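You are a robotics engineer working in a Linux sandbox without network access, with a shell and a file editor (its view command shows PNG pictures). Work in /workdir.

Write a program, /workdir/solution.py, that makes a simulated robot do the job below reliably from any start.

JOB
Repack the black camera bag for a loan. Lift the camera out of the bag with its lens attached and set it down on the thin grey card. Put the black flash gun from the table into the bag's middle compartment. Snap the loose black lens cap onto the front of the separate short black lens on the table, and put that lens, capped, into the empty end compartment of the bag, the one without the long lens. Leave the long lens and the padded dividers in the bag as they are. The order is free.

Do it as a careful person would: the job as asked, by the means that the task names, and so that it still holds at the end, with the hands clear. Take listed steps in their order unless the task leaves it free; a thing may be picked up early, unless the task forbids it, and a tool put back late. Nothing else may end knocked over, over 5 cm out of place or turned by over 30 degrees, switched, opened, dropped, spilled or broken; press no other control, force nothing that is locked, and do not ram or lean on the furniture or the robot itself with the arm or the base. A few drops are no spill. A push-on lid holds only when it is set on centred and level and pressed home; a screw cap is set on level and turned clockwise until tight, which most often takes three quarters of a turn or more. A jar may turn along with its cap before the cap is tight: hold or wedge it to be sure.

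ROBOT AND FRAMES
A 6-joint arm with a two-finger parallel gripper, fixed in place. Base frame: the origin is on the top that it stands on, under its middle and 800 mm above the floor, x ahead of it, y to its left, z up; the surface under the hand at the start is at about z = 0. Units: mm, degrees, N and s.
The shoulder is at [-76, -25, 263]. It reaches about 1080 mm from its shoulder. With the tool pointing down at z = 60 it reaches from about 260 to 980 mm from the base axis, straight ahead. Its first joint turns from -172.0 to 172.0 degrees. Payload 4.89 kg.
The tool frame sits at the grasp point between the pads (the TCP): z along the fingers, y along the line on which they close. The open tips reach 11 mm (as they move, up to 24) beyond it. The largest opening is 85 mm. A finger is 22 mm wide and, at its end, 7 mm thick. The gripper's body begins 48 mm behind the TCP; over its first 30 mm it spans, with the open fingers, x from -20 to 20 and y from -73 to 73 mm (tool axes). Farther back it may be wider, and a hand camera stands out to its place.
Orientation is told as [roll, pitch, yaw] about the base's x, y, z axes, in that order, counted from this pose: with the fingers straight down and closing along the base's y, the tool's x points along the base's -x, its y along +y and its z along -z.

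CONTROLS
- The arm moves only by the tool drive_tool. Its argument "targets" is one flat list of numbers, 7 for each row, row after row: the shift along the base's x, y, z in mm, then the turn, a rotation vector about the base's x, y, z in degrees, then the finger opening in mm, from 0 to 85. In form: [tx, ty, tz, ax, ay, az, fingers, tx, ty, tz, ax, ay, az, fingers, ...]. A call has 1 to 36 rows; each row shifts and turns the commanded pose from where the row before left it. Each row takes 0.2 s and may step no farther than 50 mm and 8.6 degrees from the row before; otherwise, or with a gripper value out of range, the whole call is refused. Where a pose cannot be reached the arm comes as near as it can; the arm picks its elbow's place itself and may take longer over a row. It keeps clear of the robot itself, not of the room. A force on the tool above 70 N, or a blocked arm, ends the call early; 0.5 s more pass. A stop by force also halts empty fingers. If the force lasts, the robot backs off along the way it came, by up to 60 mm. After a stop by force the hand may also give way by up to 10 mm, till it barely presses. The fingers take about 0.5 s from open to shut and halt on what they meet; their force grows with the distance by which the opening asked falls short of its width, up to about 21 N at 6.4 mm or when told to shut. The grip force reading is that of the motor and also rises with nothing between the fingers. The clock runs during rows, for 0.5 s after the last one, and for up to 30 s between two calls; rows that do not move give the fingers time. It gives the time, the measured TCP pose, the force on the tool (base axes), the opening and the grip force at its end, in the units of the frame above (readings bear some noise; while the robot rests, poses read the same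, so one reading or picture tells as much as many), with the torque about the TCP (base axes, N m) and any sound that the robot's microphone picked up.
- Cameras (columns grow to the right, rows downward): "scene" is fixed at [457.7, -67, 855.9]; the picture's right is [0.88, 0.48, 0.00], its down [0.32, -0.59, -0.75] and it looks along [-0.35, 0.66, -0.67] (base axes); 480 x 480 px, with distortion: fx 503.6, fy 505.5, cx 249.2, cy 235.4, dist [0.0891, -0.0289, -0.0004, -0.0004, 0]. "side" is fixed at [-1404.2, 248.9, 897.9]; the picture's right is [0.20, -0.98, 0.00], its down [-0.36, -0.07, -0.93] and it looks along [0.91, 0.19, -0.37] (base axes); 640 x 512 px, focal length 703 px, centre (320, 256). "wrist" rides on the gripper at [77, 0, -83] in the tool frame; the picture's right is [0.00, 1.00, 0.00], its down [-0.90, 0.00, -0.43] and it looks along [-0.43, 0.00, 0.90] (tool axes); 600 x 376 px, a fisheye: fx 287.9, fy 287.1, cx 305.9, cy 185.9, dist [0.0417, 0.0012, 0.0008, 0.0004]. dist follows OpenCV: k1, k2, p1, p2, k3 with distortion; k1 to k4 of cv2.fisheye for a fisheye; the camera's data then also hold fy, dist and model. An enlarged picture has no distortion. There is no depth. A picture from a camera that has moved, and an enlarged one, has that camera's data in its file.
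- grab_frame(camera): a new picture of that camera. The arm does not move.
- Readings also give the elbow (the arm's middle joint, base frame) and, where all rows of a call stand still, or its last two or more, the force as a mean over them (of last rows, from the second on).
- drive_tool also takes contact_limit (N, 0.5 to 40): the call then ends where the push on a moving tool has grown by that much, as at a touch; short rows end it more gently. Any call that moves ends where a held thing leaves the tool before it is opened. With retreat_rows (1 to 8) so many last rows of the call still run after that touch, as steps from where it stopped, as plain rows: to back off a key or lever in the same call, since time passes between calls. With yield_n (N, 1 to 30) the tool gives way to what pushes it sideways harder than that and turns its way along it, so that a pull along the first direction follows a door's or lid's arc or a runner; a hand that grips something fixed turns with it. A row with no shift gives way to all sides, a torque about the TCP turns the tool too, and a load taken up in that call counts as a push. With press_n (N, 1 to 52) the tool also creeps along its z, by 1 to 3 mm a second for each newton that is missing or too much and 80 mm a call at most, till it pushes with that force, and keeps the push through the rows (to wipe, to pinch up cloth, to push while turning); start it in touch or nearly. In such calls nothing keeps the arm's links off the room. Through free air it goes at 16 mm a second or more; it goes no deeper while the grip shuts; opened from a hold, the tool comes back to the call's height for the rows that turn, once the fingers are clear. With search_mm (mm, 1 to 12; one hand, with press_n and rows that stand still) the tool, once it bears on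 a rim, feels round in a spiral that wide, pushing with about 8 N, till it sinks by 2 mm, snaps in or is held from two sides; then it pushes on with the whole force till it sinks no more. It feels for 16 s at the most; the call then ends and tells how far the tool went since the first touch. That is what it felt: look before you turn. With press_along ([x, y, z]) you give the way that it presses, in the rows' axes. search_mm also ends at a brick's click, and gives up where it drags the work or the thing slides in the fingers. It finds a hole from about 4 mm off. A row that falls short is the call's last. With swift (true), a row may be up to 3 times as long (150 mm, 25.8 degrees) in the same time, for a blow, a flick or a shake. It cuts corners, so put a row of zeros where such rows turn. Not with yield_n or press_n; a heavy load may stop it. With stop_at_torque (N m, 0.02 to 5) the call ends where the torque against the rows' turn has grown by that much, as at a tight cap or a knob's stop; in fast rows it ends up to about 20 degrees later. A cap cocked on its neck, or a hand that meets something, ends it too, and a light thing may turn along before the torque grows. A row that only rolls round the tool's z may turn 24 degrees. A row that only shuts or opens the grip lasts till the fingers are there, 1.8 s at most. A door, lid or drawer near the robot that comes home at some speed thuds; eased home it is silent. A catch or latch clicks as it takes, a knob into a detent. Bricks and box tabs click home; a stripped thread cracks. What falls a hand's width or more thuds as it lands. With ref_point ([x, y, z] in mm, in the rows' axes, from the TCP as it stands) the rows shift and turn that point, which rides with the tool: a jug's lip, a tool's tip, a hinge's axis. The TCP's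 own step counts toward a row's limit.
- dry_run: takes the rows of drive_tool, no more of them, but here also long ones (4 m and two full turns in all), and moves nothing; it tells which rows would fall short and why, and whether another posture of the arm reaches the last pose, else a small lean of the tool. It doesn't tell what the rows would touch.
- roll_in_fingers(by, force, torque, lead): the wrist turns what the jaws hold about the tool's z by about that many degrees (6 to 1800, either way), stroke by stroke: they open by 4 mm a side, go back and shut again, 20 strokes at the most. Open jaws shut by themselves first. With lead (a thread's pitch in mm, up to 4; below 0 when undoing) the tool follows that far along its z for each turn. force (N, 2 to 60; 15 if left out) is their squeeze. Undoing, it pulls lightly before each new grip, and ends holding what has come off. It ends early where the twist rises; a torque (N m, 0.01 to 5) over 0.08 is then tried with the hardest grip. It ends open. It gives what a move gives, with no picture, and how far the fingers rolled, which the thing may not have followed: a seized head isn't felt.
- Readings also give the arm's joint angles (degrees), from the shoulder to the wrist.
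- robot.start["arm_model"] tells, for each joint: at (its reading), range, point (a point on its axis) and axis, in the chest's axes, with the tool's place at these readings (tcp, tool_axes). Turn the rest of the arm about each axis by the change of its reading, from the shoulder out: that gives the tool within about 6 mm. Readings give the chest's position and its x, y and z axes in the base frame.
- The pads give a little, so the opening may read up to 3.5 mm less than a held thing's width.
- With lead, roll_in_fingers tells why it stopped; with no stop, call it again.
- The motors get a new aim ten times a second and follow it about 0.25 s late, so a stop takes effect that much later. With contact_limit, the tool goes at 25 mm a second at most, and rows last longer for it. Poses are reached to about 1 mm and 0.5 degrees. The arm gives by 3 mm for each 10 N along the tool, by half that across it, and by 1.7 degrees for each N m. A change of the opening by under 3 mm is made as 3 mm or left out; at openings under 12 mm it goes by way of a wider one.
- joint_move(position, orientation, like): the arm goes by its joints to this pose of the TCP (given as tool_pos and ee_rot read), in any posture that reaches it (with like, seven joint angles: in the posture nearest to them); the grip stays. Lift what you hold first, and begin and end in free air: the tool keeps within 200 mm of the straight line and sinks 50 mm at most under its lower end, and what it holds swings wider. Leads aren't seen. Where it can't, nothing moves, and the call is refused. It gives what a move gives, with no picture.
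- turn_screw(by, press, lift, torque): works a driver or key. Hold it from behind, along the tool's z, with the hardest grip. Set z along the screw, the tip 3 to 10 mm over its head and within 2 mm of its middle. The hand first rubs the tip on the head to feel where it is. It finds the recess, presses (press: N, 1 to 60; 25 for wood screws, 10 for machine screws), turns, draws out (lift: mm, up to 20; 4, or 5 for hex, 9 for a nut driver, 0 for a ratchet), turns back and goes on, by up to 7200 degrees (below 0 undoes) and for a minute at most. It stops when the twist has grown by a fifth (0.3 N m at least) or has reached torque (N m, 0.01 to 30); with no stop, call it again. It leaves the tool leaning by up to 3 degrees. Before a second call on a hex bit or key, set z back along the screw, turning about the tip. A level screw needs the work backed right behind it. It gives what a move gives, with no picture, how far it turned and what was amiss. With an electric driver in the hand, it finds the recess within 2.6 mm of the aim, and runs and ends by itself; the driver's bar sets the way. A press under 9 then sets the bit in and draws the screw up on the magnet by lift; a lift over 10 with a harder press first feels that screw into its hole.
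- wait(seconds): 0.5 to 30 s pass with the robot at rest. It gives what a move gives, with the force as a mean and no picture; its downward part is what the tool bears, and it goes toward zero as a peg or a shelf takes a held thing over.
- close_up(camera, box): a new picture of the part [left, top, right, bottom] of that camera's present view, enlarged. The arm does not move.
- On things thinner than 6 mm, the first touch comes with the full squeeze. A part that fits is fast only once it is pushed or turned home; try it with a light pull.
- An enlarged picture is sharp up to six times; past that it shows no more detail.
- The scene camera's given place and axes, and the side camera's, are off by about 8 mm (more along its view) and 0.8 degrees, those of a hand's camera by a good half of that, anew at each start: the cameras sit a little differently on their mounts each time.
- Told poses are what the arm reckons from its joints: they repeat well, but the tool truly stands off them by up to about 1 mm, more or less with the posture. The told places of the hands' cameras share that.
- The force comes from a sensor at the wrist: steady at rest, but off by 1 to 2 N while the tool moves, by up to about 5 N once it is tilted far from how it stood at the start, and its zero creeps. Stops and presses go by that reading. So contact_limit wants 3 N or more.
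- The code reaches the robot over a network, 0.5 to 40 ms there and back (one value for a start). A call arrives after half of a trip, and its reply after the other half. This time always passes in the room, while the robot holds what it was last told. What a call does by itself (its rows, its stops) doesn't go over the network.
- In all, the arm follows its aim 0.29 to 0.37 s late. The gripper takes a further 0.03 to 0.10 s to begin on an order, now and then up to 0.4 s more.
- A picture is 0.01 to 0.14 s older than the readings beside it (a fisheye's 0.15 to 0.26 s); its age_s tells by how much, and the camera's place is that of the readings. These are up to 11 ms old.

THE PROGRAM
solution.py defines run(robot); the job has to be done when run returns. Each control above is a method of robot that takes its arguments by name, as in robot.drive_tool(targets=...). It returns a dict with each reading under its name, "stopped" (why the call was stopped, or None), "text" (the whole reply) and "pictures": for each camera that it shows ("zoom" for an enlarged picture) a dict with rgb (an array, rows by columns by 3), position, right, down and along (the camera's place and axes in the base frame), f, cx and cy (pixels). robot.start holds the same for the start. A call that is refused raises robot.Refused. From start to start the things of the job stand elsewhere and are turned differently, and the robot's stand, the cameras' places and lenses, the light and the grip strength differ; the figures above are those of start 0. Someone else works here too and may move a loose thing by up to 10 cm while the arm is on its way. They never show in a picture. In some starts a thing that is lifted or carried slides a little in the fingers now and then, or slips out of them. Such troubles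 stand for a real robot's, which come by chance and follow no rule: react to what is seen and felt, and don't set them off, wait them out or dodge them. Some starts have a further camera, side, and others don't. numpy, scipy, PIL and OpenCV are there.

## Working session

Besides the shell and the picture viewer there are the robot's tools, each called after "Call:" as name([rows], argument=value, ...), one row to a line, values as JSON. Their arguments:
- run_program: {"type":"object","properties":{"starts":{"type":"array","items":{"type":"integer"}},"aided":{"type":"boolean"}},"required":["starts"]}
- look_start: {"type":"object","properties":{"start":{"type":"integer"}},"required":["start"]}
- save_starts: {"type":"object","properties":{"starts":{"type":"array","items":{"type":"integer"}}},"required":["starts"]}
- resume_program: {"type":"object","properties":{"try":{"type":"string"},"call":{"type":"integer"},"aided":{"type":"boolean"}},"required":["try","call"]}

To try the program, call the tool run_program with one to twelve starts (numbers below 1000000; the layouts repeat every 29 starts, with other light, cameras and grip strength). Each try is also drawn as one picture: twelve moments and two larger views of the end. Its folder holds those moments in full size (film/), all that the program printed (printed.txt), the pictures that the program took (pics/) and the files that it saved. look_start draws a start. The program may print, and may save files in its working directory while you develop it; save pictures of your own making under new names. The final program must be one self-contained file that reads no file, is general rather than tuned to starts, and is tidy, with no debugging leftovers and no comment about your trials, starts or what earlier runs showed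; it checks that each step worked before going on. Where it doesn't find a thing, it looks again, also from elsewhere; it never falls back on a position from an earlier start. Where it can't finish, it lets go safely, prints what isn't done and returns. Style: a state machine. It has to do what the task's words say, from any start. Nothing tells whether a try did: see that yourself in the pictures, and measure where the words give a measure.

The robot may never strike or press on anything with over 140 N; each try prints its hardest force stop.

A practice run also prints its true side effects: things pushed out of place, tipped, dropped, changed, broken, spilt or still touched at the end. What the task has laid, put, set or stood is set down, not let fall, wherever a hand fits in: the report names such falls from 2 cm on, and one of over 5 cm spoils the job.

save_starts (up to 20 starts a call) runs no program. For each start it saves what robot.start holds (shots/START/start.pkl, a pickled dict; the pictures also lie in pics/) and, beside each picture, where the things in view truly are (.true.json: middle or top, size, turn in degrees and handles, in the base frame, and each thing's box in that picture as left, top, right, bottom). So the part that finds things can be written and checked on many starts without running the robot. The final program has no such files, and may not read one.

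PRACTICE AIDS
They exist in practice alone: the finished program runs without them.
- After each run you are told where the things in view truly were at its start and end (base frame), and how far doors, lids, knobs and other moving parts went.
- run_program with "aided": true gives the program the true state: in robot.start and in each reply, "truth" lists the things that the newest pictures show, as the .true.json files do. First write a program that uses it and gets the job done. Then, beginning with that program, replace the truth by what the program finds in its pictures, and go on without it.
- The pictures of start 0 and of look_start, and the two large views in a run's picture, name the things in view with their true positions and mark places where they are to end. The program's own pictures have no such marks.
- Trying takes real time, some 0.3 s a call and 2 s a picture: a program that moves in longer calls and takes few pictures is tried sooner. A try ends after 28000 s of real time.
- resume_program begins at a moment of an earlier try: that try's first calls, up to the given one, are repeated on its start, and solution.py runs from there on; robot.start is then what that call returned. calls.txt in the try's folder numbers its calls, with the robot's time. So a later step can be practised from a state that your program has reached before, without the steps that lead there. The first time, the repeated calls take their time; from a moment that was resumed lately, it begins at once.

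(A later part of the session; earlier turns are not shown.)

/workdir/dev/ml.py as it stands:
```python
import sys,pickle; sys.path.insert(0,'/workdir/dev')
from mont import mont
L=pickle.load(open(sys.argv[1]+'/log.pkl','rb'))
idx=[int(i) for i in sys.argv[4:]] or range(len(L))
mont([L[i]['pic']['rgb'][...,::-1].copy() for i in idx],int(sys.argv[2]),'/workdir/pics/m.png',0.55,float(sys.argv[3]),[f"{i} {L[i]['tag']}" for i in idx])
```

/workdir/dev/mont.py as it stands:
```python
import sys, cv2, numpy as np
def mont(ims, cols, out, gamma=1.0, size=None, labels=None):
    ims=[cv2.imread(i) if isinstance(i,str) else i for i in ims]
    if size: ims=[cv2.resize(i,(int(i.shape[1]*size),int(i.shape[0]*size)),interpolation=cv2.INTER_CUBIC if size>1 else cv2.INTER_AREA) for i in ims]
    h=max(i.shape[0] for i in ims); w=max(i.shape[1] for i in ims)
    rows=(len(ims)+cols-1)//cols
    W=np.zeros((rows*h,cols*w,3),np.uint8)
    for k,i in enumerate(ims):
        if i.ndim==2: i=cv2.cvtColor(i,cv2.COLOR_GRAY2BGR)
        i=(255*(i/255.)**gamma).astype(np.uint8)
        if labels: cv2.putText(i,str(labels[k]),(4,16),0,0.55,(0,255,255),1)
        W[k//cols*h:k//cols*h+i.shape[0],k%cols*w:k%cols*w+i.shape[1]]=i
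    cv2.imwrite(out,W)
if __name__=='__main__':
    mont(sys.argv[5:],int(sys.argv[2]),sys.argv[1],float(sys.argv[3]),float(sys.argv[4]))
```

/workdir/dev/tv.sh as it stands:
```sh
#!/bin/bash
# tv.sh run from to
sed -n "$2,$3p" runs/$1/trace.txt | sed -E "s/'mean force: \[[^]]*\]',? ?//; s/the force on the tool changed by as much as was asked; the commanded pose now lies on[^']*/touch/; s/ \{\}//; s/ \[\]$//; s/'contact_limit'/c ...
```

Call:
run_program(starts=[1040,1041,1042,1043,1044,1045,1046,1047,1048,1049,1050,1051], aided=true)

```text
start 1040: the program ran to its end; ended at 191 s after 94 calls; force stops 0; side effects: none; picture: runs/035_start1040/film.png
truly, at the start (base frame, mm): reflex camera middle [758.0, 380.0, 74.0], turned 176.0 degrees; grey card middle [312.0, 423.0, 1.0], turned -135.0 degrees; flash gun middle [649.0, 647.0, 30.0], turned -101.0 degrees; fixed telephoto lens middle [424.0, 138.0, 42.0], turned 13.0 degrees; zip pull middle [661.0, 179.0, 231.0], turned -129.0 degrees; zip pull middle [747.0, 159.0, 205.0], turned -115.0 degrees; focus ring middle [424.0, 138.0, 51.0], turned to 0.0 degrees (shut 0.0, open 150.0); fixed telephoto aperture ring middle [424.0, 138.0, 13.0], turned to 0.0 degrees (shut 0.0, open 45.0); zip pull middle [601.0, 191.0, 49.0], turned -136.0 degrees
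truly, at the end (base frame, mm): reflex camera middle [295.0, 431.0, 64.0], turned 160.0 degrees; grey card middle [312.0, 423.0, 1.0], turned -135.0 degrees; flash gun middle [815.0, 321.0, 41.0], turned 63.0 degrees; fixed telephoto lens middle [717.0, 259.0, 53.0], turned 17.0 degrees; tablet strap middle [873.0, 276.0, 196.0], its own corners [[858.0, 308.0, 127.0], [829.0, 273.0, 127.0], [884.0, 249.0, 259.0], [921.0, 270.0, 268.0]], 57% lying open; zip pull middle [661.0, 179.0, 230.0], turned -129.0 degrees; zip pull middle [747.0, 159.0, 205.0], turned -115.0 degrees; camera bag middle [816.0, 342.0, 138.0]; fifty-five millimetre lens cap middle [717.0, 259.0, 98.0], turned -131.0 degrees; right padded divider middle [765.0, 307.0, 77.0], turned -135.0 degrees; zip pull middle [960.0, 465.0, 233.0], turned 36.0 degrees; flash battery door middle [824.0, 311.0, 72.0], turned to -0.0 degrees (shut 0.0, open 120.0); right divider tab middle [700.0, 364.0, 75.0], turned to 0.1 degrees (shut -70.0, open 70.0); right divider front hook tape middle [694.0, 374.0, 75.0], turned to -0.1 degrees (shut -25.0, open 25.0); focus ring middle [717.0, 259.0, 62.0], turned to 0.3 degrees (shut 0.0, open 150.0); left padded divider middle [842.0, 390.0, 77.0], turned -135.0 degrees
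truly, parts that move: focus ring turns from 0 (shut) to 150 (open) degrees: 0 at the start, 0 to 0.3 on the way, 0.3 at the end; fixed telephoto aperture ring turns from 0 (shut) to 45 (open) degrees: 0 at the start, 0 to 0 on the way, 0 at the end; card door turns from 0 (shut) to 120 (open) degrees: -0 at the start, -0 to -0 on the way, -0 at the end; battery door turns from 0 (shut) to 110 (open) degrees: 0 at the start, 0 to 0 on the way, 0 at the end; right divider tab turns from -70 (shut) to 70 (open) degrees: 0 at the start, -1.1 to 0.1 on the way, 0.1 at the end; zoom ring turns from 0 (shut) to 70 (open) degrees: 0 at the start, 0 to 0.1 on the way, 0.1 at the end; mode dial turns from 0 (shut) to 180 (open) degrees: 0 at the start, 0 to 0 on the way, 0 at the end; flash lock wheel turns from 0 (shut) to 120 (open) degrees: 0 at the start, 0 to 0 on the way, 0 at the end
in hand [-1.2, 0.4, 21.7] [0.92]; overhang 0 [0.82]; lens down [-0.6, 0.7, -29.5]; dot [-13.0, 13.4, 133.0, -3.7] bag [787.7, 351.3, 0.0, 315.4]; down [-0.1, 0.3, -0.3]; camera [307.6, 418.3, 0.0, -117.1] [311.2, 423.4, 0.0, 134.8]; flash down [0.2, 1.5, -45.8]; The bag is repacked.
heard  snap

start 1041: the program ran to its end; ended at 190 s after 94 calls; force stops 0; side effects: none; picture: runs/035_start1041/film.png
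truly, at the start (base frame, mm): reflex camera middle [793.0, 416.0, 74.0], turned 176.0 degrees; grey card middle [310.0, 431.0, 1.0], turned -15.0 degrees; flash gun middle [685.0, 682.0, 30.0], turned -101.0 degrees; fixed telephoto lens middle [466.0, 156.0, 42.0], turned 57.0 degrees; right bag compartment top [739.0, 275.0, 12.0], turned -135.0 degrees; zip pull middle [696.0, 214.0, 231.0], turned -129.0 degrees
truly, at the end (base frame, mm): reflex camera middle [303.0, 415.0, 64.0], turned -98.0 degrees; grey card middle [310.0, 431.0, 1.0], turned -15.0 degrees; flash gun middle [844.0, 363.0, 41.0], turned 65.0 degrees; fixed telephoto lens middle [754.0, 293.0, 53.0], turned 60.0 degrees; right bag compartment top [739.0, 275.0, 11.0], turned -135.0 degrees; tablet strap middle [908.0, 312.0, 196.0], its own corners [[893.0, 343.0, 127.0], [864.0, 309.0, 127.0], [919.0, 284.0, 259.0], [956.0, 306.0, 268.0]], 55% lying open; zip pull middle [696.0, 214.0, 230.0], turned -129.0 degrees; zip pull middle [783.0, 194.0, 205.0], turned -115.0 degrees; camera bag middle [851.0, 378.0, 138.0]; fifty-five millimetre lens cap middle [754.0, 293.0, 98.0], turned -131.0 degrees; right padded divider middle [801.0, 343.0, 77.0], turned -135.0 degrees; zip pull middle [996.0, 501.0, 233.0], turned 36.0 degrees; flash battery door middle [853.0, 354.0, 72.0], turned to -0.0 degrees (shut 0.0, open 120.0); right divider tab middle [736.0, 399.0, 75.0], turned to -0.0 degrees (shut -70.0, open 70.0); focus ring middle [754.0, 293.0, 62.0], turned to 0.0 degrees (shut 0.0, open 150.0); right divider front hook tape middle [729.0, 410.0, 75.0], turned to 0.0 degrees (shut -25.0, open 25.0)
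truly, parts that move: card door turns from 0 (shut) to 120 (open) degrees: -0 at the start, -0 to -0 on the way, -0 at the end; battery door turns from 0 (shut) to 110 (open) degrees: 0 at the start, 0 to 0 on the way, 0 at the end; right divider tab turns from -70 (shut) to 70 (open) degrees: 0 at the start, -1.5 to 0 on the way, -0 at the end; mode dial turns from 0 (shut) to 180 (open) degrees: 0 at the start, 0 to 0 on the way, 0 at the end; zoom ring turns from 0 (shut) to 70 (open) degrees: 0 at the start, 0 to 7.7 on the way, 7.7 at the end; focus ring turns from 0 (shut) to 150 (open) degrees: 0 at the start, 0 to 0 on the way, 0 at the end; fixed telephoto aperture ring turns from 0 (shut) to 45 (open) degrees: 0 at the start, 0 to 0 on the way, 0 at the end; battery door latch slides from 0 (shut) to 4 (open) mm: 0 at the start, 0 to 0 on the way, 0 at the end
in hand [-0.8, 0.6, 21.2] [0.94]; overhang 3 [0.81]; lens down [0.2, 0.6, -30.0]; dot [-13.7, 13.2, 133.0, -2.9] bag [823.8, 384.6, 0.0, 315.1]; down [0.2, 0.4, 1.4]; camera [313.0, 429.5, 0.0, -14.9] [309.3, 430.2, 0.0, 75.0]; flash down [0.4, 0.1, -41.8]; The bag is repacked.
heard  snap

start 1042: the program ran to its end; ended at 191 s after 96 calls; force stops 0; side effects: none; picture: runs/035_start1042/film.png
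truly, at the start (base frame, mm): reflex camera middle [793.0, 416.0, 74.0], turned 176.0 degrees; grey card middle [310.0, 428.0, 1.0], turned -78.0 degrees; flash gun middle [685.0, 682.0, 30.0], turned -101.0 degrees; fixed telephoto lens middle [498.0, 181.0, 42.0], turned -28.0 degrees; zip pull middle [696.0, 214.0, 231.0], turned -129.0 degrees
truly, at the end (base frame, mm): reflex camera middle [293.0, 425.0, 64.0], turned -159.0 degrees; grey card middle [310.0, 428.0, 1.0], turned -78.0 degrees; flash gun middle [849.0, 355.0, 41.0], turned 62.0 degrees; fixed telephoto lens middle [753.0, 294.0, 53.0], turned -25.0 degrees; tablet strap middle [908.0, 312.0, 196.0], its own corners [[893.0, 343.0, 127.0], [864.0, 309.0, 127.0], [919.0, 284.0, 259.0], [956.0, 306.0, 268.0]], 57% lying open; zip pull middle [696.0, 214.0, 230.0], turned -129.0 degrees; zip pull middle [783.0, 194.0, 205.0], turned -115.0 degrees; camera bag middle [851.0, 378.0, 138.0]; fifty-five millimetre lens cap middle [753.0, 294.0, 98.0], turned -131.0 degrees; right padded divider middle [801.0, 343.0, 77.0], turned -135.0 degrees; zip pull middle [996.0, 501.0, 233.0], turned 36.0 degrees; flash battery door middle [858.0, 346.0, 72.0], turned to -0.0 degrees (shut 0.0, open 120.0); right divider tab middle [736.0, 399.0, 75.0], turned to -0.1 degrees (shut -70.0, open 70.0); focus ring middle [753.0, 294.0, 62.0], turned to 0.1 degrees (shut 0.0, open 150.0); right divider front hook tape middle [729.0, 410.0, 75.0], turned to 0.1 degrees (shut -25.0, open 25.0); left padded divider middle [877.0, 425.0, 77.0], turned -135.0 degrees
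truly, parts that move: card door turns from 0 (shut) to 120 (open) degrees: -0 at the start, -0 to -0 on the way, -0 at the end; battery door turns from 0 (shut) to 110 (open) degrees: 0 at the start, 0 to 0 on the way, 0 at the end; right divider tab turns from -70 (shut) to 70 (open) degrees: 0 at the start, -0.6 to 0.1 on the way, -0.1 at the end; zoom ring turns from 0 (shut) to 70 (open) degrees: 0 at the start, 0 to 0.1 on the way, 0.1 at the end; mode dial turns from 0 (shut) to 180 (open) degrees: 0 at the start, 0 to 0 on the way, 0 at the end; focus ring turns from 0 (shut) to 150 (open) degrees: 0 at the start, 0 to 0.1 on the way, 0.1 at the end; fixed telephoto aperture ring turns from 0 (shut) to 45 (open) degrees: 0 at the start, 0 to 0 on the way, 0 at the end; zoom sleeve slides from 0 (shut) to -30 (open) mm: -0 at the start, -0.3 to -0 on the way, -0.3 at the end
in hand [-1.1, 0.7, 21.2] [0.97]; overhang 3 [0.84]; lens down [0.3, 0.1, -30.5]; dot [-13.6, 13.4, 133.0, -2.5] bag [822.6, 385.2, 0.0, 315.1]; down [0.3, 0.0, -0.4]; camera [310.5, 422.8, 0.0, -76.8] [309.2, 426.9, 0.0, 192.0]; flash down [-0.1, -0.1, -43.2]; The bag is repacked.
heard  snap

start 1043: the program ran to its end; ended at 195 s after 96 calls; force stops 0; side effects: none; picture: runs/035_start1043/film.png
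truly, at the start (base frame, mm): reflex camera middle [758.0, 380.0, 74.0], turned 176.0 degrees; grey card middle [385.0, 475.0, 1.0], turned 132.0 degrees; flash gun middle [649.0, 647.0, 30.0], turned -101.0 degrees; fixed telephoto lens middle [438.0, 73.0, 42.0], turned -178.0 degrees; zip pull middle [661.0, 179.0, 231.0], turned -129.0 degrees; zip pull middle [747.0, 159.0, 205.0], turned -115.0 degrees; focus ring middle [438.0, 73.0, 51.0], turned to 0.0 degrees (shut 0.0, open 150.0); zip pull middle [601.0, 191.0, 49.0], turned -136.0 degrees; zip pull middle [588.0, 288.0, 60.0], turned 146.0 degrees
truly, at the end (base frame, mm): reflex camera middle [373.0, 462.0, 64.0], turned -128.0 degrees; grey card middle [385.0, 475.0, 1.0], turned 132.0 degrees; flash gun middle [815.0, 321.0, 41.0], turned 68.0 degrees; fixed telephoto lens middle [719.0, 258.0, 53.0], turned -176.0 degrees; tablet strap middle [873.0, 276.0, 196.0], its own corners [[858.0, 308.0, 127.0], [829.0, 273.0, 127.0], [884.0, 249.0, 259.0], [921.0, 270.0, 268.0]], 55% lying open; zip pull middle [661.0, 179.0, 230.0], turned -129.0 degrees; zip pull middle [747.0, 159.0, 205.0], turned -115.0 degrees; camera bag middle [816.0, 342.0, 138.0]; fifty-five millimetre lens cap middle [719.0, 258.0, 98.0], turned -133.0 degrees; right padded divider middle [765.0, 307.0, 77.0], turned -135.0 degrees; zip pull middle [960.0, 465.0, 233.0], turned 36.0 degrees; flash battery door middle [823.0, 311.0, 73.0], turned to -0.0 degrees (shut 0.0, open 120.0); right divider tab middle [700.0, 364.0, 75.0], turned to 0.1 degrees (shut -70.0, open 70.0); right divider front hook tape middle [694.0, 374.0, 75.0], turned to -0.1 degrees (shut -25.0, open 25.0); focus ring middle [719.0, 258.0, 62.0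], turned to 0.0 degrees (shut 0.0, open 150.0); left padded divider middle [842.0, 390.0, 77.0], turned -135.0 degrees
truly, parts that move: focus ring turns from 0 (shut) to 150 (open) degrees: 0 at the start, 0 to 0 on the way, 0 at the end; card door turns from 0 (shut) to 120 (open) degrees: -0 at the start, -0 to -0 on the way, -0 at the end; battery door turns from 0 (shut) to 110 (open) degrees: 0 at the start, 0 to 0 on the way, 0 at the end; right divider tab turns from -70 (shut) to 70 (open) degrees: 0 at the start, -1.5 to 0.1 on the way, 0.1 at the end; zoom ring turns from 0 (shut) to 70 (open) degrees: 0 at the start, 0 to 0.2 on the way, 0.2 at the end; mode dial turns from 0 (shut) to 180 (open) degrees: 0 at the start, 0 to 0 on the way, 0 at the end; fixed telephoto aperture ring turns from 0 (shut) to 45 (open) degrees: 0 at the start, 0 to 0 on the way, 0 at the end; flash lock wheel turns from 0 (shut) to 120 (open) degrees: 0 at the start, 0 to 0 on the way, 0 at the end
in hand [-0.4, -0.6, 20.9] [0.97]; overhang 0 [0.82]; lens down [0.2, 0.0, -30.7]; dot [-13.2, 13.1, 133.0, -3.3] bag [789.0, 350.6, 0.0, 315.3]; down [-0.6, 0.1, -0.1]; camera [390.1, 471.0, 0.0, -44.9] [384.8, 474.8, 0.0, 42.2]; flash down [0.2, 1.5, -45.3]; The bag is repacked.
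heard  snap

start 1044: the program ran to its end; ended at 194 s after 107 calls; force stops 0; side effects: none; picture: runs/035_start1044/film.png
truly, at the start (base frame, mm): reflex camera middle [267.0, 805.0, 74.0], turned -139.0 degrees; grey card middle [52.0, 722.0, 1.0], turned 179.0 degrees; flash gun middle [2.0, 917.0, 30.0], turned -56.0 degrees; fixed telephoto lens middle [261.0, 385.0, 42.0], turned 111.0 degrees
truly, at the end (base frame, mm): reflex camera middle [53.0, 704.0, 64.0], turned -80.0 degrees; grey card middle [52.0, 722.0, 1.0], turned 179.0 degrees; flash gun middle [349.0, 802.0, 42.0], turned 110.0 degrees; fixed telephoto lens middle [286.0, 515.0, 33.0], turned 176.0 degrees; right bag compartment top [328.0, 667.0, 12.0], turned -90.0 degrees; tablet strap middle [422.0, 813.0, 196.0], its own corners [[389.0, 824.0, 128.0], [393.0, 779.0, 128.0], [450.0, 801.0, 259.0], [461.0, 842.0, 268.0]], 57% lying open; zip pull middle [341.0, 594.0, 231.0], turned -84.0 degrees; zip pull middle [416.0, 641.0, 205.0], turned -70.0 degrees; camera bag middle [335.0, 819.0, 138.0]; right padded divider middle [324.0, 758.0, 78.0], turned -90.0 degrees; zip pull middle [350.0, 1008.0, 234.0], turned 81.0 degrees; flash battery door middle [362.0, 801.0, 73.0], turned to -0.0 degrees (shut 0.0, open 120.0); right divider tab middle [238.0, 752.0, 76.0], turned to -0.0 degrees (shut -70.0, open 70.0); right divider front hook tape middle [226.0, 755.0, 76.0], turned to 0.0 degrees (shut -25.0, open 25.0); left padded divider middle [320.0, 871.0, 78.0], turned -90.0 degrees; zoom sleeve middle [274.0, 912.0, 104.0], slid to -0.1 (shut 0.0, open -30.0)
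truly, parts that move: card door turns from 0 (shut) to 120 (open) degrees: -0 at the start, -0 to -0 on the way, -0 at the end; battery door turns from 0 (shut) to 110 (open) degrees: 0 at the start, 0 to 0 on the way, 0 at the end; right divider tab turns from -70 (shut) to 70 (open) degrees: 0 at the start, -0.3 to 0 on the way, -0 at the end; zoom ring turns from 0 (shut) to 70 (open) degrees: 0 at the start, 0 to 0.1 on the way, 0.1 at the end; mode dial turns from 0 (shut) to 180 (open) degrees: 0 at the start, 0 to 0 on the way, 0 at the end; focus ring turns from 0 (shut) to 150 (open) degrees: 0 at the start, 0 to 0.6 on the way, 0.6 at the end; fixed telephoto aperture ring turns from 0 (shut) to 45 (open) degrees: 0 at the start, 0 to 0 on the way, 0 at the end; zoom sleeve slides from 0 (shut) to -30 (open) mm: -0 at the start, -0.1 to -0 on the way, -0.1 at the end
in hand [-1.0, 0.9, 20.8] [0.95]; overhang 0 [0.82]; Setback in STOW_LENS: the short lens slipped out of the fingers
Setback in STAND_LENS: the hand has no room to work at the short lens
Setback in STAND_LENS: the hand has no room to work at the short lens
Setback in STAND_LENS: the hand has no room to work at the short lens
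Setback in STAND_LENS: the hand has no room to work at the short lens
Setback in STAND_LENS: the hand has no room to work at the short lens
Setback in STAND_LENS: the hand has no room to work at the short lens
dot [-13.2, 13.3, 133.0, -3.7] bag [309.9, 804.7, 0.0, 0.3]; down [-0.1, -0.2, -0.7]; camera [57.3, 722.0, 0.0, 2.6] [51.7, 721.2, 0.0, 89.2]; flash down [0.6, 0.8, -41.9]; Not done: putting the capped lens into the end compartment
heard  snap thud

start 1045: the program ran to its end; ended at 197 s after 96 calls; force stops 0; side effects: none; picture: runs/035_start1045/film.png
truly, at the start (base frame, mm): reflex camera middle [793.0, 416.0, 74.0], turned 176.0 degrees; grey card middle [463.0, 585.0, 1.0], turned 170.0 degrees; flash gun middle [685.0, 682.0, 30.0], turned -101.0 degrees; fixed telephoto lens middle [519.0, 156.0, 42.0], turned 179.0 degrees; zip pull middle [696.0, 214.0, 231.0], turned -129.0 degrees
truly, at the end (base frame, mm): reflex camera middle [462.0, 568.0, 64.0], turned -92.0 degrees; grey card middle [463.0, 585.0, 1.0], turned 170.0 degrees; flash gun middle [855.0, 361.0, 41.0], turned 63.0 degrees; fixed telephoto lens middle [756.0, 294.0, 53.0], turned 161.0 degrees; tablet strap middle [908.0, 312.0, 196.0], its own corners [[893.0, 343.0, 127.0], [864.0, 309.0, 127.0], [919.0, 284.0, 259.0], [956.0, 306.0, 268.0]], 55% lying open; zip pull middle [696.0, 214.0, 230.0], turned -129.0 degrees; zip pull middle [783.0, 194.0, 205.0], turned -115.0 degrees; camera bag middle [851.0, 378.0, 138.0]; fifty-five millimetre lens cap middle [756.0, 294.0, 98.0], turned -150.0 degrees; right padded divider middle [801.0, 343.0, 77.0], turned -135.0 degrees; zip pull middle [996.0, 501.0, 233.0], turned 36.0 degrees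; flash battery door middle [863.0, 352.0, 72.0], turned to -0.0 degrees (shut 0.0, open 120.0); right divider tab middle [736.0, 399.0, 75.0], turned to -0.0 degrees (shut -70.0, open 70.0); focus ring middle [756.0, 294.0, 62.0], turned to 1.4 degrees (shut 0.0, open 150.0); right divider front hook tape middle [729.0, 410.0, 75.0], turned to 0.0 degrees (shut -25.0, open 25.0); left padded divider middle [877.0, 425.0, 77.0], turned -135.0 degrees
truly, parts that move: card door turns from 0 (shut) to 120 (open) degrees: -0 at the start, -0 to -0 on the way, -0 at the end; battery door turns from 0 (shut) to 110 (open) degrees: 0 at the start, 0 to 0 on the way, 0 at the end; camera power switch turns from 0 (shut) to 35 (open) degrees: 0 at the start, 0 to 0 on the way, 0 at the end; right divider tab turns from -70 (shut) to 70 (open) degrees: 0 at the start, -0.7 to 0 on the way, -0 at the end; zoom ring turns from 0 (shut) to 70 (open) degrees: 0 at the start, 0 to 0.1 on the way, 0.1 at the end; mode dial turns from 0 (shut) to 180 (open) degrees: 0 at the start, 0 to 0 on the way, 0 at the end; focus ring turns from 0 (shut) to 150 (open) degrees: 0 at the start, 0 to 1.4 on the way, 1.4 at the end; fixed telephoto aperture ring turns from 0 (shut) to 45 (open) degrees: 0 at the start, 0 to 0 on the way, 0 at the end
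in hand [-0.6, -0.5, 20.8] [0.97]; overhang 0 [0.82]; lens down [0.2, 1.0, -30.2]; dot [-13.7, 13.4, 133.0, -3.4] bag [824.3, 384.6, 0.0, 315.2]; down [0.4, 0.4, 0.4]; camera [471.5, 584.4, 0.0, -9.5] [464.2, 583.9, 0.0, 80.0]; flash down [-0.2, 1.4, -37.2]; The bag is repacked.
heard  snap

start 1046: the program ran to its end; ended at 190 s after 96 calls; force stops 0; side effects: none; picture: runs/035_start1046/film.png
truly, at the start (base frame, mm): reflex camera middle [267.0, 805.0, 74.0], turned -139.0 degrees; grey card middle [6.0, 704.0, 1.0], turned 55.0 degrees; flash gun middle [2.0, 917.0, 30.0], turned -56.0 degrees; fixed telephoto lens middle [227.0, 419.0, 42.0], turned 11.0 degrees; zip pull middle [341.0, 594.0, 231.0], turned -84.0 degrees; zip pull middle [416.0, 641.0, 205.0], turned -70.0 degrees; zip pull middle [212.0, 620.0, 60.0], turned -169.0 degrees; card door middle [244.0, 797.0, 136.0], turned to -0.0 degrees (shut 0.0, open 120.0); focus ring middle [227.0, 419.0, 51.0], turned to 0.0 degrees (shut 0.0, open 150.0); zip pull middle [290.0, 560.0, 49.0], turned -91.0 degrees; right divider tab middle [238.0, 752.0, 76.0], turned to 0.0 degrees (shut -70.0, open 70.0); right divider front hook tape middle [226.0, 755.0, 76.0], turned to -0.0 degrees (shut -25.0, open 25.0)
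truly, at the end (base frame, mm): reflex camera middle [20.0, 694.0, 64.0], turned -27.0 degrees; grey card middle [6.0, 704.0, 1.0], turned 55.0 degrees; flash gun middle [350.0, 809.0, 41.0], turned 107.0 degrees; fixed telephoto lens middle [326.0, 692.0, 53.0], turned 13.0 degrees; tablet strap middle [422.0, 813.0, 196.0], its own corners [[389.0, 824.0, 127.0], [393.0, 779.0, 127.0], [449.0, 801.0, 259.0], [460.0, 842.0, 268.0]], 57% lying open; zip pull middle [341.0, 594.0, 230.0], turned -84.0 degrees; zip pull middle [416.0, 641.0, 205.0], turned -70.0 degrees; camera bag middle [335.0, 819.0, 138.0]; fifty-five millimetre lens cap middle [326.0, 692.0, 97.0], turned -87.0 degrees; right padded divider middle [324.0, 758.0, 77.0], turned -90.0 degrees; zip pull middle [350.0, 1008.0, 233.0], turned 81.0 degrees; flash battery door middle [363.0, 809.0, 72.0], turned to -0.0 degrees (shut 0.0, open 120.0); right divider tab middle [238.0, 752.0, 75.0], turned to -0.0 degrees (shut -70.0, open 70.0); right divider front hook tape middle [226.0, 755.0, 75.0], turned to 0.0 degrees (shut -25.0, open 25.0); focus ring middle [326.0, 692.0, 62.0], turned to 0.0 degrees (shut 0.0, open 150.0); left padded divider middle [320.0, 871.0, 77.0], turned -90.0 degrees
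truly, parts that move: card door turns from 0 (shut) to 120 (open) degrees: -0 at the start, -0 to -0 on the way, -0 at the end; focus ring turns from 0 (shut) to 150 (open) degrees: 0 at the start, 0 to 0 on the way, 0 at the end; right divider tab turns from -70 (shut) to 70 (open) degrees: 0 at the start, -1.1 to 0 on the way, -0 at the end; right divider front hook tape turns from -25 (shut) to 25 (open) degrees: -0 at the start, -0 to 0.9 on the way, 0 at the end; battery door turns from 0 (shut) to 110 (open) degrees: 0 at the start, 0 to 0 on the way, 0 at the end; camera power switch turns from 0 (shut) to 35 (open) degrees: 0 at the start, 0 to 0 on the way, 0 at the end; mode dial turns from 0 (shut) to 180 (open) degrees: 0 at the start, 0 to 0 on the way, 0 at the end; fixed telephoto aperture ring turns from 0 (shut) to 45 (open) degrees: 0 at the start, 0 to 0 on the way, 0 at the end
in hand [-1.8, 0.2, 21.6] [0.95]; overhang 0 [0.82]; lens down [1.2, 1.1, -30.9]; dot [-13.4, 13.4, 133.0, -2.3] bag [309.1, 805.5, 0.0, 0.3]; down [0.4, 0.1, -0.2]; camera [6.8, 709.4, 0.0, 55.9] [4.3, 704.3, 0.0, -34.5]; flash down [0.5, 1.3, -46.2]; The bag is repacked.
heard  snap

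start 1047: the program ran to its end; ended at 192 s after 96 calls; force stops 0; side effects: none; picture: runs/035_start1047/film.png
truly, at the start (base frame, mm): reflex camera middle [793.0, 416.0, 74.0], turned 176.0 degrees; grey card middle [509.0, 540.0, 1.0], turned 81.0 degrees; flash gun middle [685.0, 682.0, 30.0], turned -101.0 degrees; fixed telephoto lens middle [491.0, 129.0, 42.0], turned -78.0 degrees; right bag compartment top [739.0, 275.0, 12.0], turned -135.0 degrees; zip pull middle [696.0, 214.0, 231.0], turned -129.0 degrees; zip pull middle [783.0, 194.0, 205.0], turned -115.0 degrees; focus ring middle [491.0, 129.0, 51.0], turned to 0.0 degrees (shut 0.0, open 150.0); zip pull middle [637.0, 226.0, 49.0], turned -136.0 degrees; fixed telephoto aperture ring middle [491.0, 129.0, 13.0], turned to 0.0 degrees (shut 0.0, open 45.0)
truly, at the end (base frame, mm): reflex camera middle [492.0, 545.0, 64.0], turned 178.0 degrees; grey card middle [509.0, 540.0, 1.0], turned 81.0 degrees; flash gun middle [853.0, 361.0, 42.0], turned 66.0 degrees; fixed telephoto lens middle [754.0, 294.0, 54.0], turned -73.0 degrees; right bag compartment top [739.0, 275.0, 12.0], turned -135.0 degrees; tablet strap middle [908.0, 312.0, 196.0], its own corners [[893.0, 343.0, 128.0], [864.0, 309.0, 128.0], [919.0, 284.0, 259.0], [956.0, 306.0, 268.0]], 55% lying open; zip pull middle [696.0, 214.0, 231.0], turned -129.0 degrees; zip pull middle [783.0, 195.0, 205.0], turned -115.0 degrees; camera bag middle [851.0, 378.0, 138.0]; fifty-five millimetre lens cap middle [754.0, 294.0, 98.0], turned -129.0 degrees; right padded divider middle [801.0, 343.0, 78.0], turned -135.0 degrees; zip pull middle [995.0, 501.0, 233.0], turned 36.0 degrees; flash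 battery door middle [862.0, 351.0, 73.0], turned to -0.0 degrees (shut 0.0, open 120.0); right divider tab middle [736.0, 399.0, 76.0], turned to -0.0 degrees (shut -70.0, open 70.0); right divider front hook tape middle [729.0, 410.0, 76.0], turned to 0.0 degrees (shut -25.0, open 25.0); focus ring middle [754.0, 294.0, 63.0], turned to 0.3 degrees (shut 0.0, open 150.0)
truly, parts that move: focus ring turns from 0 (shut) to 150 (open) degrees: 0 at the start, 0 to 0.3 on the way, 0.3 at the end; fixed telephoto aperture ring turns from 0 (shut) to 45 (open) degrees: 0 at the start, 0 to 0 on the way, 0 at the end; card door turns from 0 (shut) to 120 (open) degrees: -0 at the start, -0 to -0 on the way, -0 at the end; battery door turns from 0 (shut) to 110 (open) degrees: 0 at the start, 0 to 0 on the way, 0 at the end; right divider tab turns from -70 (shut) to 70 (open) degrees: 0 at the start, -1.6 to 0 on the way, -0 at the end; mode dial turns from 0 (shut) to 180 (open) degrees: 0 at the start, 0 to 0 on the way, 0 at the end; zoom ring turns from 0 (shut) to 70 (open) degrees: 0 at the start, 0 to 3.1 on the way, 3.1 at the end; battery door latch slides from 0 (shut) to 4 (open) mm: 0 at the start, 0 to 0 on the way, 0 at the end
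in hand [-1.2, 0.4, 21.9] [0.95]; overhang 0 [0.82]; lens down [-0.4, 0.6, -5.1]; dot [-13.1, 13.5, 133.0, -3.4] bag [823.4, 385.9, 0.0, 315.5]; down [0.0, 0.7, 1.7]; camera [508.9, 536.4, 0.0, -98.7] [508.8, 540.5, 0.0, 171.3]; flash down [0.5, 0.8, -39.5]; The bag is repacked.
heard  snap

start 1048: the program ran to its end; ended at 185 s after 96 calls; force stops 0; side effects: none; picture: runs/035_start1048/film.png
truly, at the start (base frame, mm): reflex camera middle [267.0, 805.0, 74.0], turned -139.0 degrees; grey card middle [23.0, 704.0, 1.0], turned 112.0 degrees; flash gun middle [2.0, 917.0, 30.0], turned -56.0 degrees; fixed telephoto lens middle [191.0, 417.0, 42.0], turned -74.0 degrees; right bag compartment top [328.0, 667.0, 12.0], turned -90.0 degrees
truly, at the end (base frame, mm): reflex camera middle [6.0, 696.0, 64.0], turned -149.0 degrees; grey card middle [23.0, 704.0, 1.0], turned 112.0 degrees; flash gun middle [350.0, 803.0, 42.0], turned 102.0 degrees; fixed telephoto lens middle [325.0, 690.0, 54.0], turned -64.0 degrees; right bag compartment top [328.0, 667.0, 12.0], turned -90.0 degrees; tablet strap middle [422.0, 813.0, 196.0], its own corners [[389.0, 824.0, 128.0], [393.0, 779.0, 128.0], [450.0, 801.0, 259.0], [460.0, 842.0, 268.0]], 57% lying open; zip pull middle [341.0, 594.0, 230.0], turned -84.0 degrees; zip pull middle [416.0, 641.0, 205.0], turned -70.0 degrees; camera bag middle [335.0, 819.0, 138.0]; fifty-five millimetre lens cap middle [325.0, 690.0, 98.0], turned -79.0 degrees; right padded divider middle [324.0, 758.0, 77.0], turned -90.0 degrees; zip pull middle [350.0, 1008.0, 233.0], turned 81.0 degrees; flash battery door middle [363.0, 803.0, 73.0], turned to -0.0 degrees (shut 0.0, open 120.0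); right divider tab middle [238.0, 752.0, 75.0], turned to -0.1 degrees (shut -70.0, open 70.0); focus ring middle [325.0, 690.0, 63.0], turned to 1.0 degrees (shut 0.0, open 150.0); right divider front hook tape middle [226.0, 755.0, 75.0], turned to 0.1 degrees (shut -25.0, open 25.0)
truly, parts that move: card door turns from 0 (shut) to 120 (open) degrees: -0 at the start, -0 to -0 on the way, -0 at the end; battery door turns from 0 (shut) to 110 (open) degrees: 0 at the start, 0 to 0 on the way, 0 at the end; mode dial turns from 0 (shut) to 180 (open) degrees: 0 at the start, 0 to 0 on the way, 0 at the end; right divider tab turns from -70 (shut) to 70 (open) degrees: 0 at the start, -0.8 to 0.3 on the way, -0.1 at the end; zoom ring turns from 0 (shut) to 70 (open) degrees: 0 at the start, 0 to 0.1 on the way, 0.1 at the end; focus ring turns from 0 (shut) to 150 (open) degrees: 0 at the start, 0 to 1 on the way, 1 at the end; fixed telephoto aperture ring turns from 0 (shut) to 45 (open) degrees: 0 at the start, 0 to 0 on the way, 0 at the end; battery door latch slides from 0 (shut) to 4 (open) mm: 0 at the start, 0 to 0 on the way, 0 at the end
in hand [-0.4, 0.9, 21.1] [0.97]; overhang 0 [0.82]; lens down [0.0, 0.2, -29.2]; dot [-13.3, 13.5, 133.0, -2.3] bag [309.8, 804.0, 0.0, 0.1]; down [-0.1, 0.3, 0.7]; camera [24.8, 697.4, 0.0, -66.0] [23.0, 703.1, 0.0, 22.4]; flash down [-1.1, 1.3, -44.9]; The bag is repacked.
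heard  snap

start 1049: the program ran to its end; ended at 189 s after 94 calls; force stops 0; side effects: none; picture: runs/035_start1049/film.png
truly, at the start (base frame, mm): reflex camera middle [793.0, 416.0, 74.0], turned 176.0 degrees; grey card middle [524.0, 541.0, 1.0], turned 34.0 degrees; flash gun middle [685.0, 682.0, 30.0], turned -101.0 degrees; fixed telephoto lens middle [457.0, 182.0, 42.0], turned -30.0 degrees; right bag compartment top [739.0, 275.0, 12.0], turned -135.0 degrees; zip pull middle [696.0, 214.0, 231.0], turned -129.0 degrees; zip pull middle [783.0, 194.0, 205.0], turned -115.0 degrees
truly, at the end (base frame, mm): reflex camera middle [510.0, 552.0, 64.0], turned 149.0 degrees; grey card middle [524.0, 541.0, 1.0], turned 34.0 degrees; flash gun middle [852.0, 358.0, 41.0], turned 61.0 degrees; middle bag compartment top [828.0, 390.0, 11.0], turned -135.0 degrees; fixed telephoto lens middle [755.0, 293.0, 53.0], turned -27.0 degrees; tablet strap middle [908.0, 312.0, 196.0], its own corners [[893.0, 343.0, 127.0], [864.0, 309.0, 127.0], [919.0, 284.0, 259.0], [956.0, 306.0, 268.0]], 57% lying open; zip pull middle [696.0, 214.0, 230.0], turned -129.0 degrees; zip pull middle [783.0, 194.0, 205.0], turned -115.0 degrees; camera bag middle [851.0, 378.0, 138.0]; fifty-five millimetre lens cap middle [755.0, 293.0, 98.0], turned -131.0 degrees; right padded divider middle [801.0, 343.0, 77.0], turned -135.0 degrees; zip pull middle [996.0, 501.0, 233.0], turned 36.0 degrees; flash battery door middle [861.0, 349.0, 72.0], turned to -0.0 degrees (shut 0.0, open 120.0); right divider tab middle [736.0, 399.0, 75.0], turned to -0.0 degrees (shut -70.0, open 70.0); right divider front hook tape middle [729.0, 410.0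, 75.0], turned to 0.0 degrees (shut -25.0, open 25.0); focus ring middle [755.0, 293.0, 62.0], turned to 0.1 degrees (shut 0.0, open 150.0)
truly, parts that move: battery door turns from 0 (shut) to 110 (open) degrees: 0 at the start, 0 to 0 on the way, 0 at the end; card door turns from 0 (shut) to 120 (open) degrees: -0 at the start, -0 to -0 on the way, -0 at the end; camera power switch turns from 0 (shut) to 35 (open) degrees: 0 at the start, 0 to 0 on the way, 0 at the end; mode dial turns from 0 (shut) to 180 (open) degrees: 0 at the start, 0 to 0 on the way, 0 at the end; right divider tab turns from -70 (shut) to 70 (open) degrees: 0 at the start, -0.2 to 0 on the way, -0 at the end; focus ring turns from 0 (shut) to 150 (open) degrees: 0 at the start, 0 to 0.1 on the way, 0.1 at the end; fixed telephoto aperture ring turns from 0 (shut) to 45 (open) degrees: 0 at the start, 0 to 0 on the way, 0 at the end; flash lock wheel turns from 0 (shut) to 120 (open) degrees: 0 at the start, 0 to 0 on the way, 0 at the end
in hand [-1.9, -0.3, 20.7] [0.97]; overhang 0 [0.81]; lens down [0.1, -0.3, -31.0]; dot [-13.8, 13.4, 133.0, -3.3] bag [824.2, 385.4, 0.0, 315.4]; down [0.2, 0.1, 0.9]; camera [521.3, 536.5, 0.0, -128.2] [524.2, 541.1, 0.0, 124.0]; flash down [0.0, 1.7, -38.6]; The bag is repacked.
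heard  snap

start 1050: the program ran to its end; ended at 188 s after 96 calls; force stops 0; side effects: none; picture: runs/035_start1050/film.png
truly, at the start (base frame, mm): reflex camera middle [267.0, 805.0, 74.0], turned -139.0 degrees; grey card middle [49.0, 536.0, 1.0], turned -57.0 degrees; flash gun middle [2.0, 917.0, 30.0], turned -56.0 degrees; fixed telephoto lens middle [218.0, 387.0, 42.0], turned 3.0 degrees
truly, at the end (base frame, mm): reflex camera middle [32.0, 523.0, 64.0], turned -139.0 degrees; grey card middle [49.0, 536.0, 1.0], turned -57.0 degrees; flash gun middle [351.0, 813.0, 68.0], turned 162.0 degrees; fixed telephoto lens middle [327.0, 690.0, 53.0], turned 7.0 degrees; tablet strap middle [422.0, 813.0, 196.0], its own corners [[389.0, 824.0, 127.0], [393.0, 779.0, 127.0], [450.0, 801.0, 259.0], [460.0, 842.0, 268.0]], 57% lying open; zip pull middle [341.0, 593.0, 230.0], turned -84.0 degrees; zip pull middle [416.0, 641.0, 205.0], turned -70.0 degrees; camera bag middle [335.0, 819.0, 138.0]; flash battery door middle [350.0, 817.0, 102.0], turned to -0.0 degrees (shut 0.0, open 120.0); fifty-five millimetre lens cap middle [327.0, 690.0, 98.0], turned -85.0 degrees; right padded divider middle [324.0, 758.0, 77.0], turned -90.0 degrees; flash test button middle [366.0, 837.0, 88.0], slid to -0.0 (shut 0.0, open 2.0); flash lock wheel middle [389.0, 816.0, 85.0], turned to -0.0 degrees (shut 0.0, open 120.0); zip pull middle [350.0, 1008.0, 233.0], turned 81.0 degrees; right divider tab middle [238.0, 752.0, 75.0], turned to -0.0 degrees (shut -70.0, open 70.0); right divider front hook tape middle [226.0, 755.0, 75.0], turned to 0.0 degrees (shut -25.0, open 25.0)
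truly, parts that move: card door turns from 0 (shut) to 120 (open) degrees: -0 at the start, -0 to -0 on the way, -0 at the end; battery door turns from 0 (shut) to 110 (open) degrees: 0 at the start, 0 to 0 on the way, 0 at the end; right divider tab turns from -70 (shut) to 70 (open) degrees: 0 at the start, -0.3 to 0 on the way, -0 at the end; zoom ring turns from 0 (shut) to 70 (open) degrees: 0 at the start, 0 to 0.2 on the way, 0.1 at the end; mode dial turns from 0 (shut) to 180 (open) degrees: 0 at the start, 0 to 0 on the way, 0 at the end; focus ring turns from 0 (shut) to 150 (open) degrees: 0 at the start, 0 to 0.4 on the way, 0.4 at the end; fixed telephoto aperture ring turns from 0 (shut) to 45 (open) degrees: 0 at the start, 0 to 0 on the way, 0 at the end; battery door latch slides from 0 (shut) to 4 (open) mm: 0 at the start, 0 to 0 on the way, 0 at the end
in hand [-0.9, 0.6, 20.3] [0.94]; overhang 0 [0.82]; lens down [0.9, -0.6, -30.7]; dot [-13.4, 13.4, 133.0, -2.2] bag [307.5, 806.6, 0.0, 0.7]; down [0.2, 0.7, 8.6]; camera [48.0, 529.4, 0.0, -54.5] [46.5, 537.1, 0.0, 33.4]; flash down [1.3, 1.6, -42.0]; The bag is repacked.
heard  snap

start 1051: the program ran to its end; ended at 212 s after 112 calls; force stops 0; side effects: none; picture: runs/035_start1051/film.png
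truly, at the start (base frame, mm): reflex camera middle [758.0, 380.0, 74.0], turned 176.0 degrees; grey card middle [356.0, 414.0, 1.0], turned 161.0 degrees; flash gun middle [649.0, 647.0, 30.0], turned -101.0 degrees; fixed telephoto lens middle [445.0, 86.0, 42.0], turned 24.0 degrees
truly, at the end (base frame, mm): reflex camera middle [447.0, 372.0, 64.0], turned -101.0 degrees; grey card middle [450.0, 395.0, 1.0], turned 162.0 degrees; flash gun middle [812.0, 328.0, 41.0], turned 65.0 degrees; fixed telephoto lens middle [719.0, 259.0, 53.0], turned 28.0 degrees; tablet strap middle [873.0, 276.0, 196.0], its own corners [[858.0, 308.0, 127.0], [829.0, 273.0, 127.0], [884.0, 249.0, 259.0], [921.0, 270.0, 268.0]], 57% lying open; zip pull middle [661.0, 179.0, 230.0], turned -129.0 degrees; zip pull middle [747.0, 159.0, 205.0], turned -115.0 degrees; camera bag middle [816.0, 342.0, 138.0]; fifty-five millimetre lens cap middle [719.0, 259.0, 98.0], turned -132.0 degrees; right padded divider middle [765.0, 307.0, 77.0], turned -135.0 degrees; zip pull middle [960.0, 465.0, 233.0], turned 36.0 degrees; flash battery door middle [822.0, 320.0, 72.0], turned to -0.0 degrees (shut 0.0, open 120.0); right divider tab middle [700.0, 364.0, 75.0], turned to -0.0 degrees (shut -70.0, open 70.0); focus ring middle [719.0, 259.0, 62.0], turned to 0.0 degrees (shut 0.0, open 150.0); right divider front hook tape middle [694.0, 374.0, 75.0], turned to 0.0 degrees (shut -25.0, open 25.0); left padded divider middle [842.0, 390.0, 77.0], turned -135.0 degrees
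truly, parts that move: card door turns from 0 (shut) to 120 (open) degrees: -0 at the start, -0 to -0 on the way, -0 at the end; battery door turns from 0 (shut) to 110 (open) degrees: 0 at the start, 0 to 0 on the way, 0 at the end; right divider tab turns from -70 (shut) to 70 (open) degrees: 0 at the start, -0.5 to 0 on the way, -0 at the end; zoom ring turns from 0 (shut) to 70 (open) degrees: 0 at the start, 0 to 0.1 on the way, 0.1 at the end; mode dial turns from 0 (shut) to 180 (open) degrees: 0 at the start, 0 to 0 on the way, 0 at the end; focus ring turns from 0 (shut) to 150 (open) degrees: 0 at the start, 0 to 0 on the way, 0 at the end; fixed telephoto aperture ring turns from 0 (shut) to 45 (open) degrees: 0 at the start, 0 to 0 on the way, 0 at the end; flash lock wheel turns from 0 (shut) to 120 (open) degrees: 0 at the start, 0 to 0 on the way, 0 at the end
in hand [-0.6, 0.3, 20.8] [0.97]; overhang 0 [0.81]; lens down [0.0, 0.1, -30.7]; dot [-13.6, 13.4, 133.0, -3.2] bag [788.4, 350.8, 0.0, 315.3]; down [0.2, -0.5, 6.5]; camera [458.8, 387.6, 0.0, -17.0] [450.0, 396.0, 0.0, 71.5]; Setback in PICK_FLASH: the flash gun slipped out of the fingers
flash down [-0.0, 2.1, -37.4]; The bag is repacked.
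heard  snap
```

```bash
cd /workdir && python3 - <<'EOF'
import pickle, numpy as np
L=pickle.load(open('/workdir/runs/035_start1044/log.pkl','rb'))
for i,l in enumerate(L[9:18],9): print(i,l['tag'],{k:np.round(v).tolist() for k,v in l['places'].items() if 'lens' in k},l['shapes'].get('short lens'))
print(L[15]['bag'])
EOF
bash dev/tv.sh 035_start1044 44 52 170; python3 dev/ml.py runs/035_start1044 2 1.0 12 13 14 15
```

```text
9 38 find_lens {'short lens': [261.0, 385.0, 0.0, 0.0]} (0, 0)
10 40 pick_lens {'short lens': [261.0, 385.0, 0.0, 0.0]} (0, 0)
11 43 pick_lens {'short lens': [261.0, 385.0, 0.0, 0.0]} (0, 0)
12 50 find_lens {} (0, 0)
13 52 find_lens {} (0, 0)
14 55 find_lens {'short lens': [286.0, 519.0, 0.0, -4.0]} (90, 0)
15 58 find_lens {'short lens': [286.0, 519.0, 0.0, -4.0]} (90, 0)
16 61 find_lens {'short lens': [286.0, 519.0, 0.0, -4.0]} (90, 0)
17 64 find_lens {'short lens': [286.0, 519.0, 0.0, -4.0]} (90, 0)
[3.09850657e+02 8.04836697e+02 0.00000000e+00 2.09795198e-01]
44 pick_lens t=78.6 n=12 {cl: 5} p=[259.8, 390.4, 56.3] r=[0.1, -14.0, -74.9] F=[-0.3, -1.1, 0.0] w=84.8
45 pick_lens t=79.9 n=2 p=[259.5, 390.4, 56.4] r=[0.0, -14.0, -74.9] F=[-0.7, -1.2, 0.8] w=66.3
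46 pick_lens t=81.8 n=6 p=[259.6, 390.5, 85.7] r=[0.0, -14.0, -74.9] F=[-0.4, -1.0, -5.2] w=66.3
47 stow_lens t=84.4 n=17 p=[285.4, 507.8, 290.7] r=[-0.3, -10.1, -71.5] F=[-0.1, -1.2, -0.4] w=0.0 ['heard: thud', 'stopped in row 9: the held thing left the tool; the co
48 recover t=85.5 n=2 p=[285.5, 507.8, 290.6] r=[-0.3, -10.2, -71.5] F=[-0.3, -1.2, -0.4] w=84.8
49 find_lens t=88.0 n=9 p=[329.9, 747.5, 361.9] r=[-0.2, 25.1, -73.4] F=[0.8, 0.6, 0.7] w=84.8
50 find_lens grab_frame
51 find_lens t=92.2 n=10 p=[299.0, 456.9, 350.1] r=[0.3, 14.8, -73.4] F=[0.5, 0.3, 0.7] w=85.1
52 find_lens grab_frame
```

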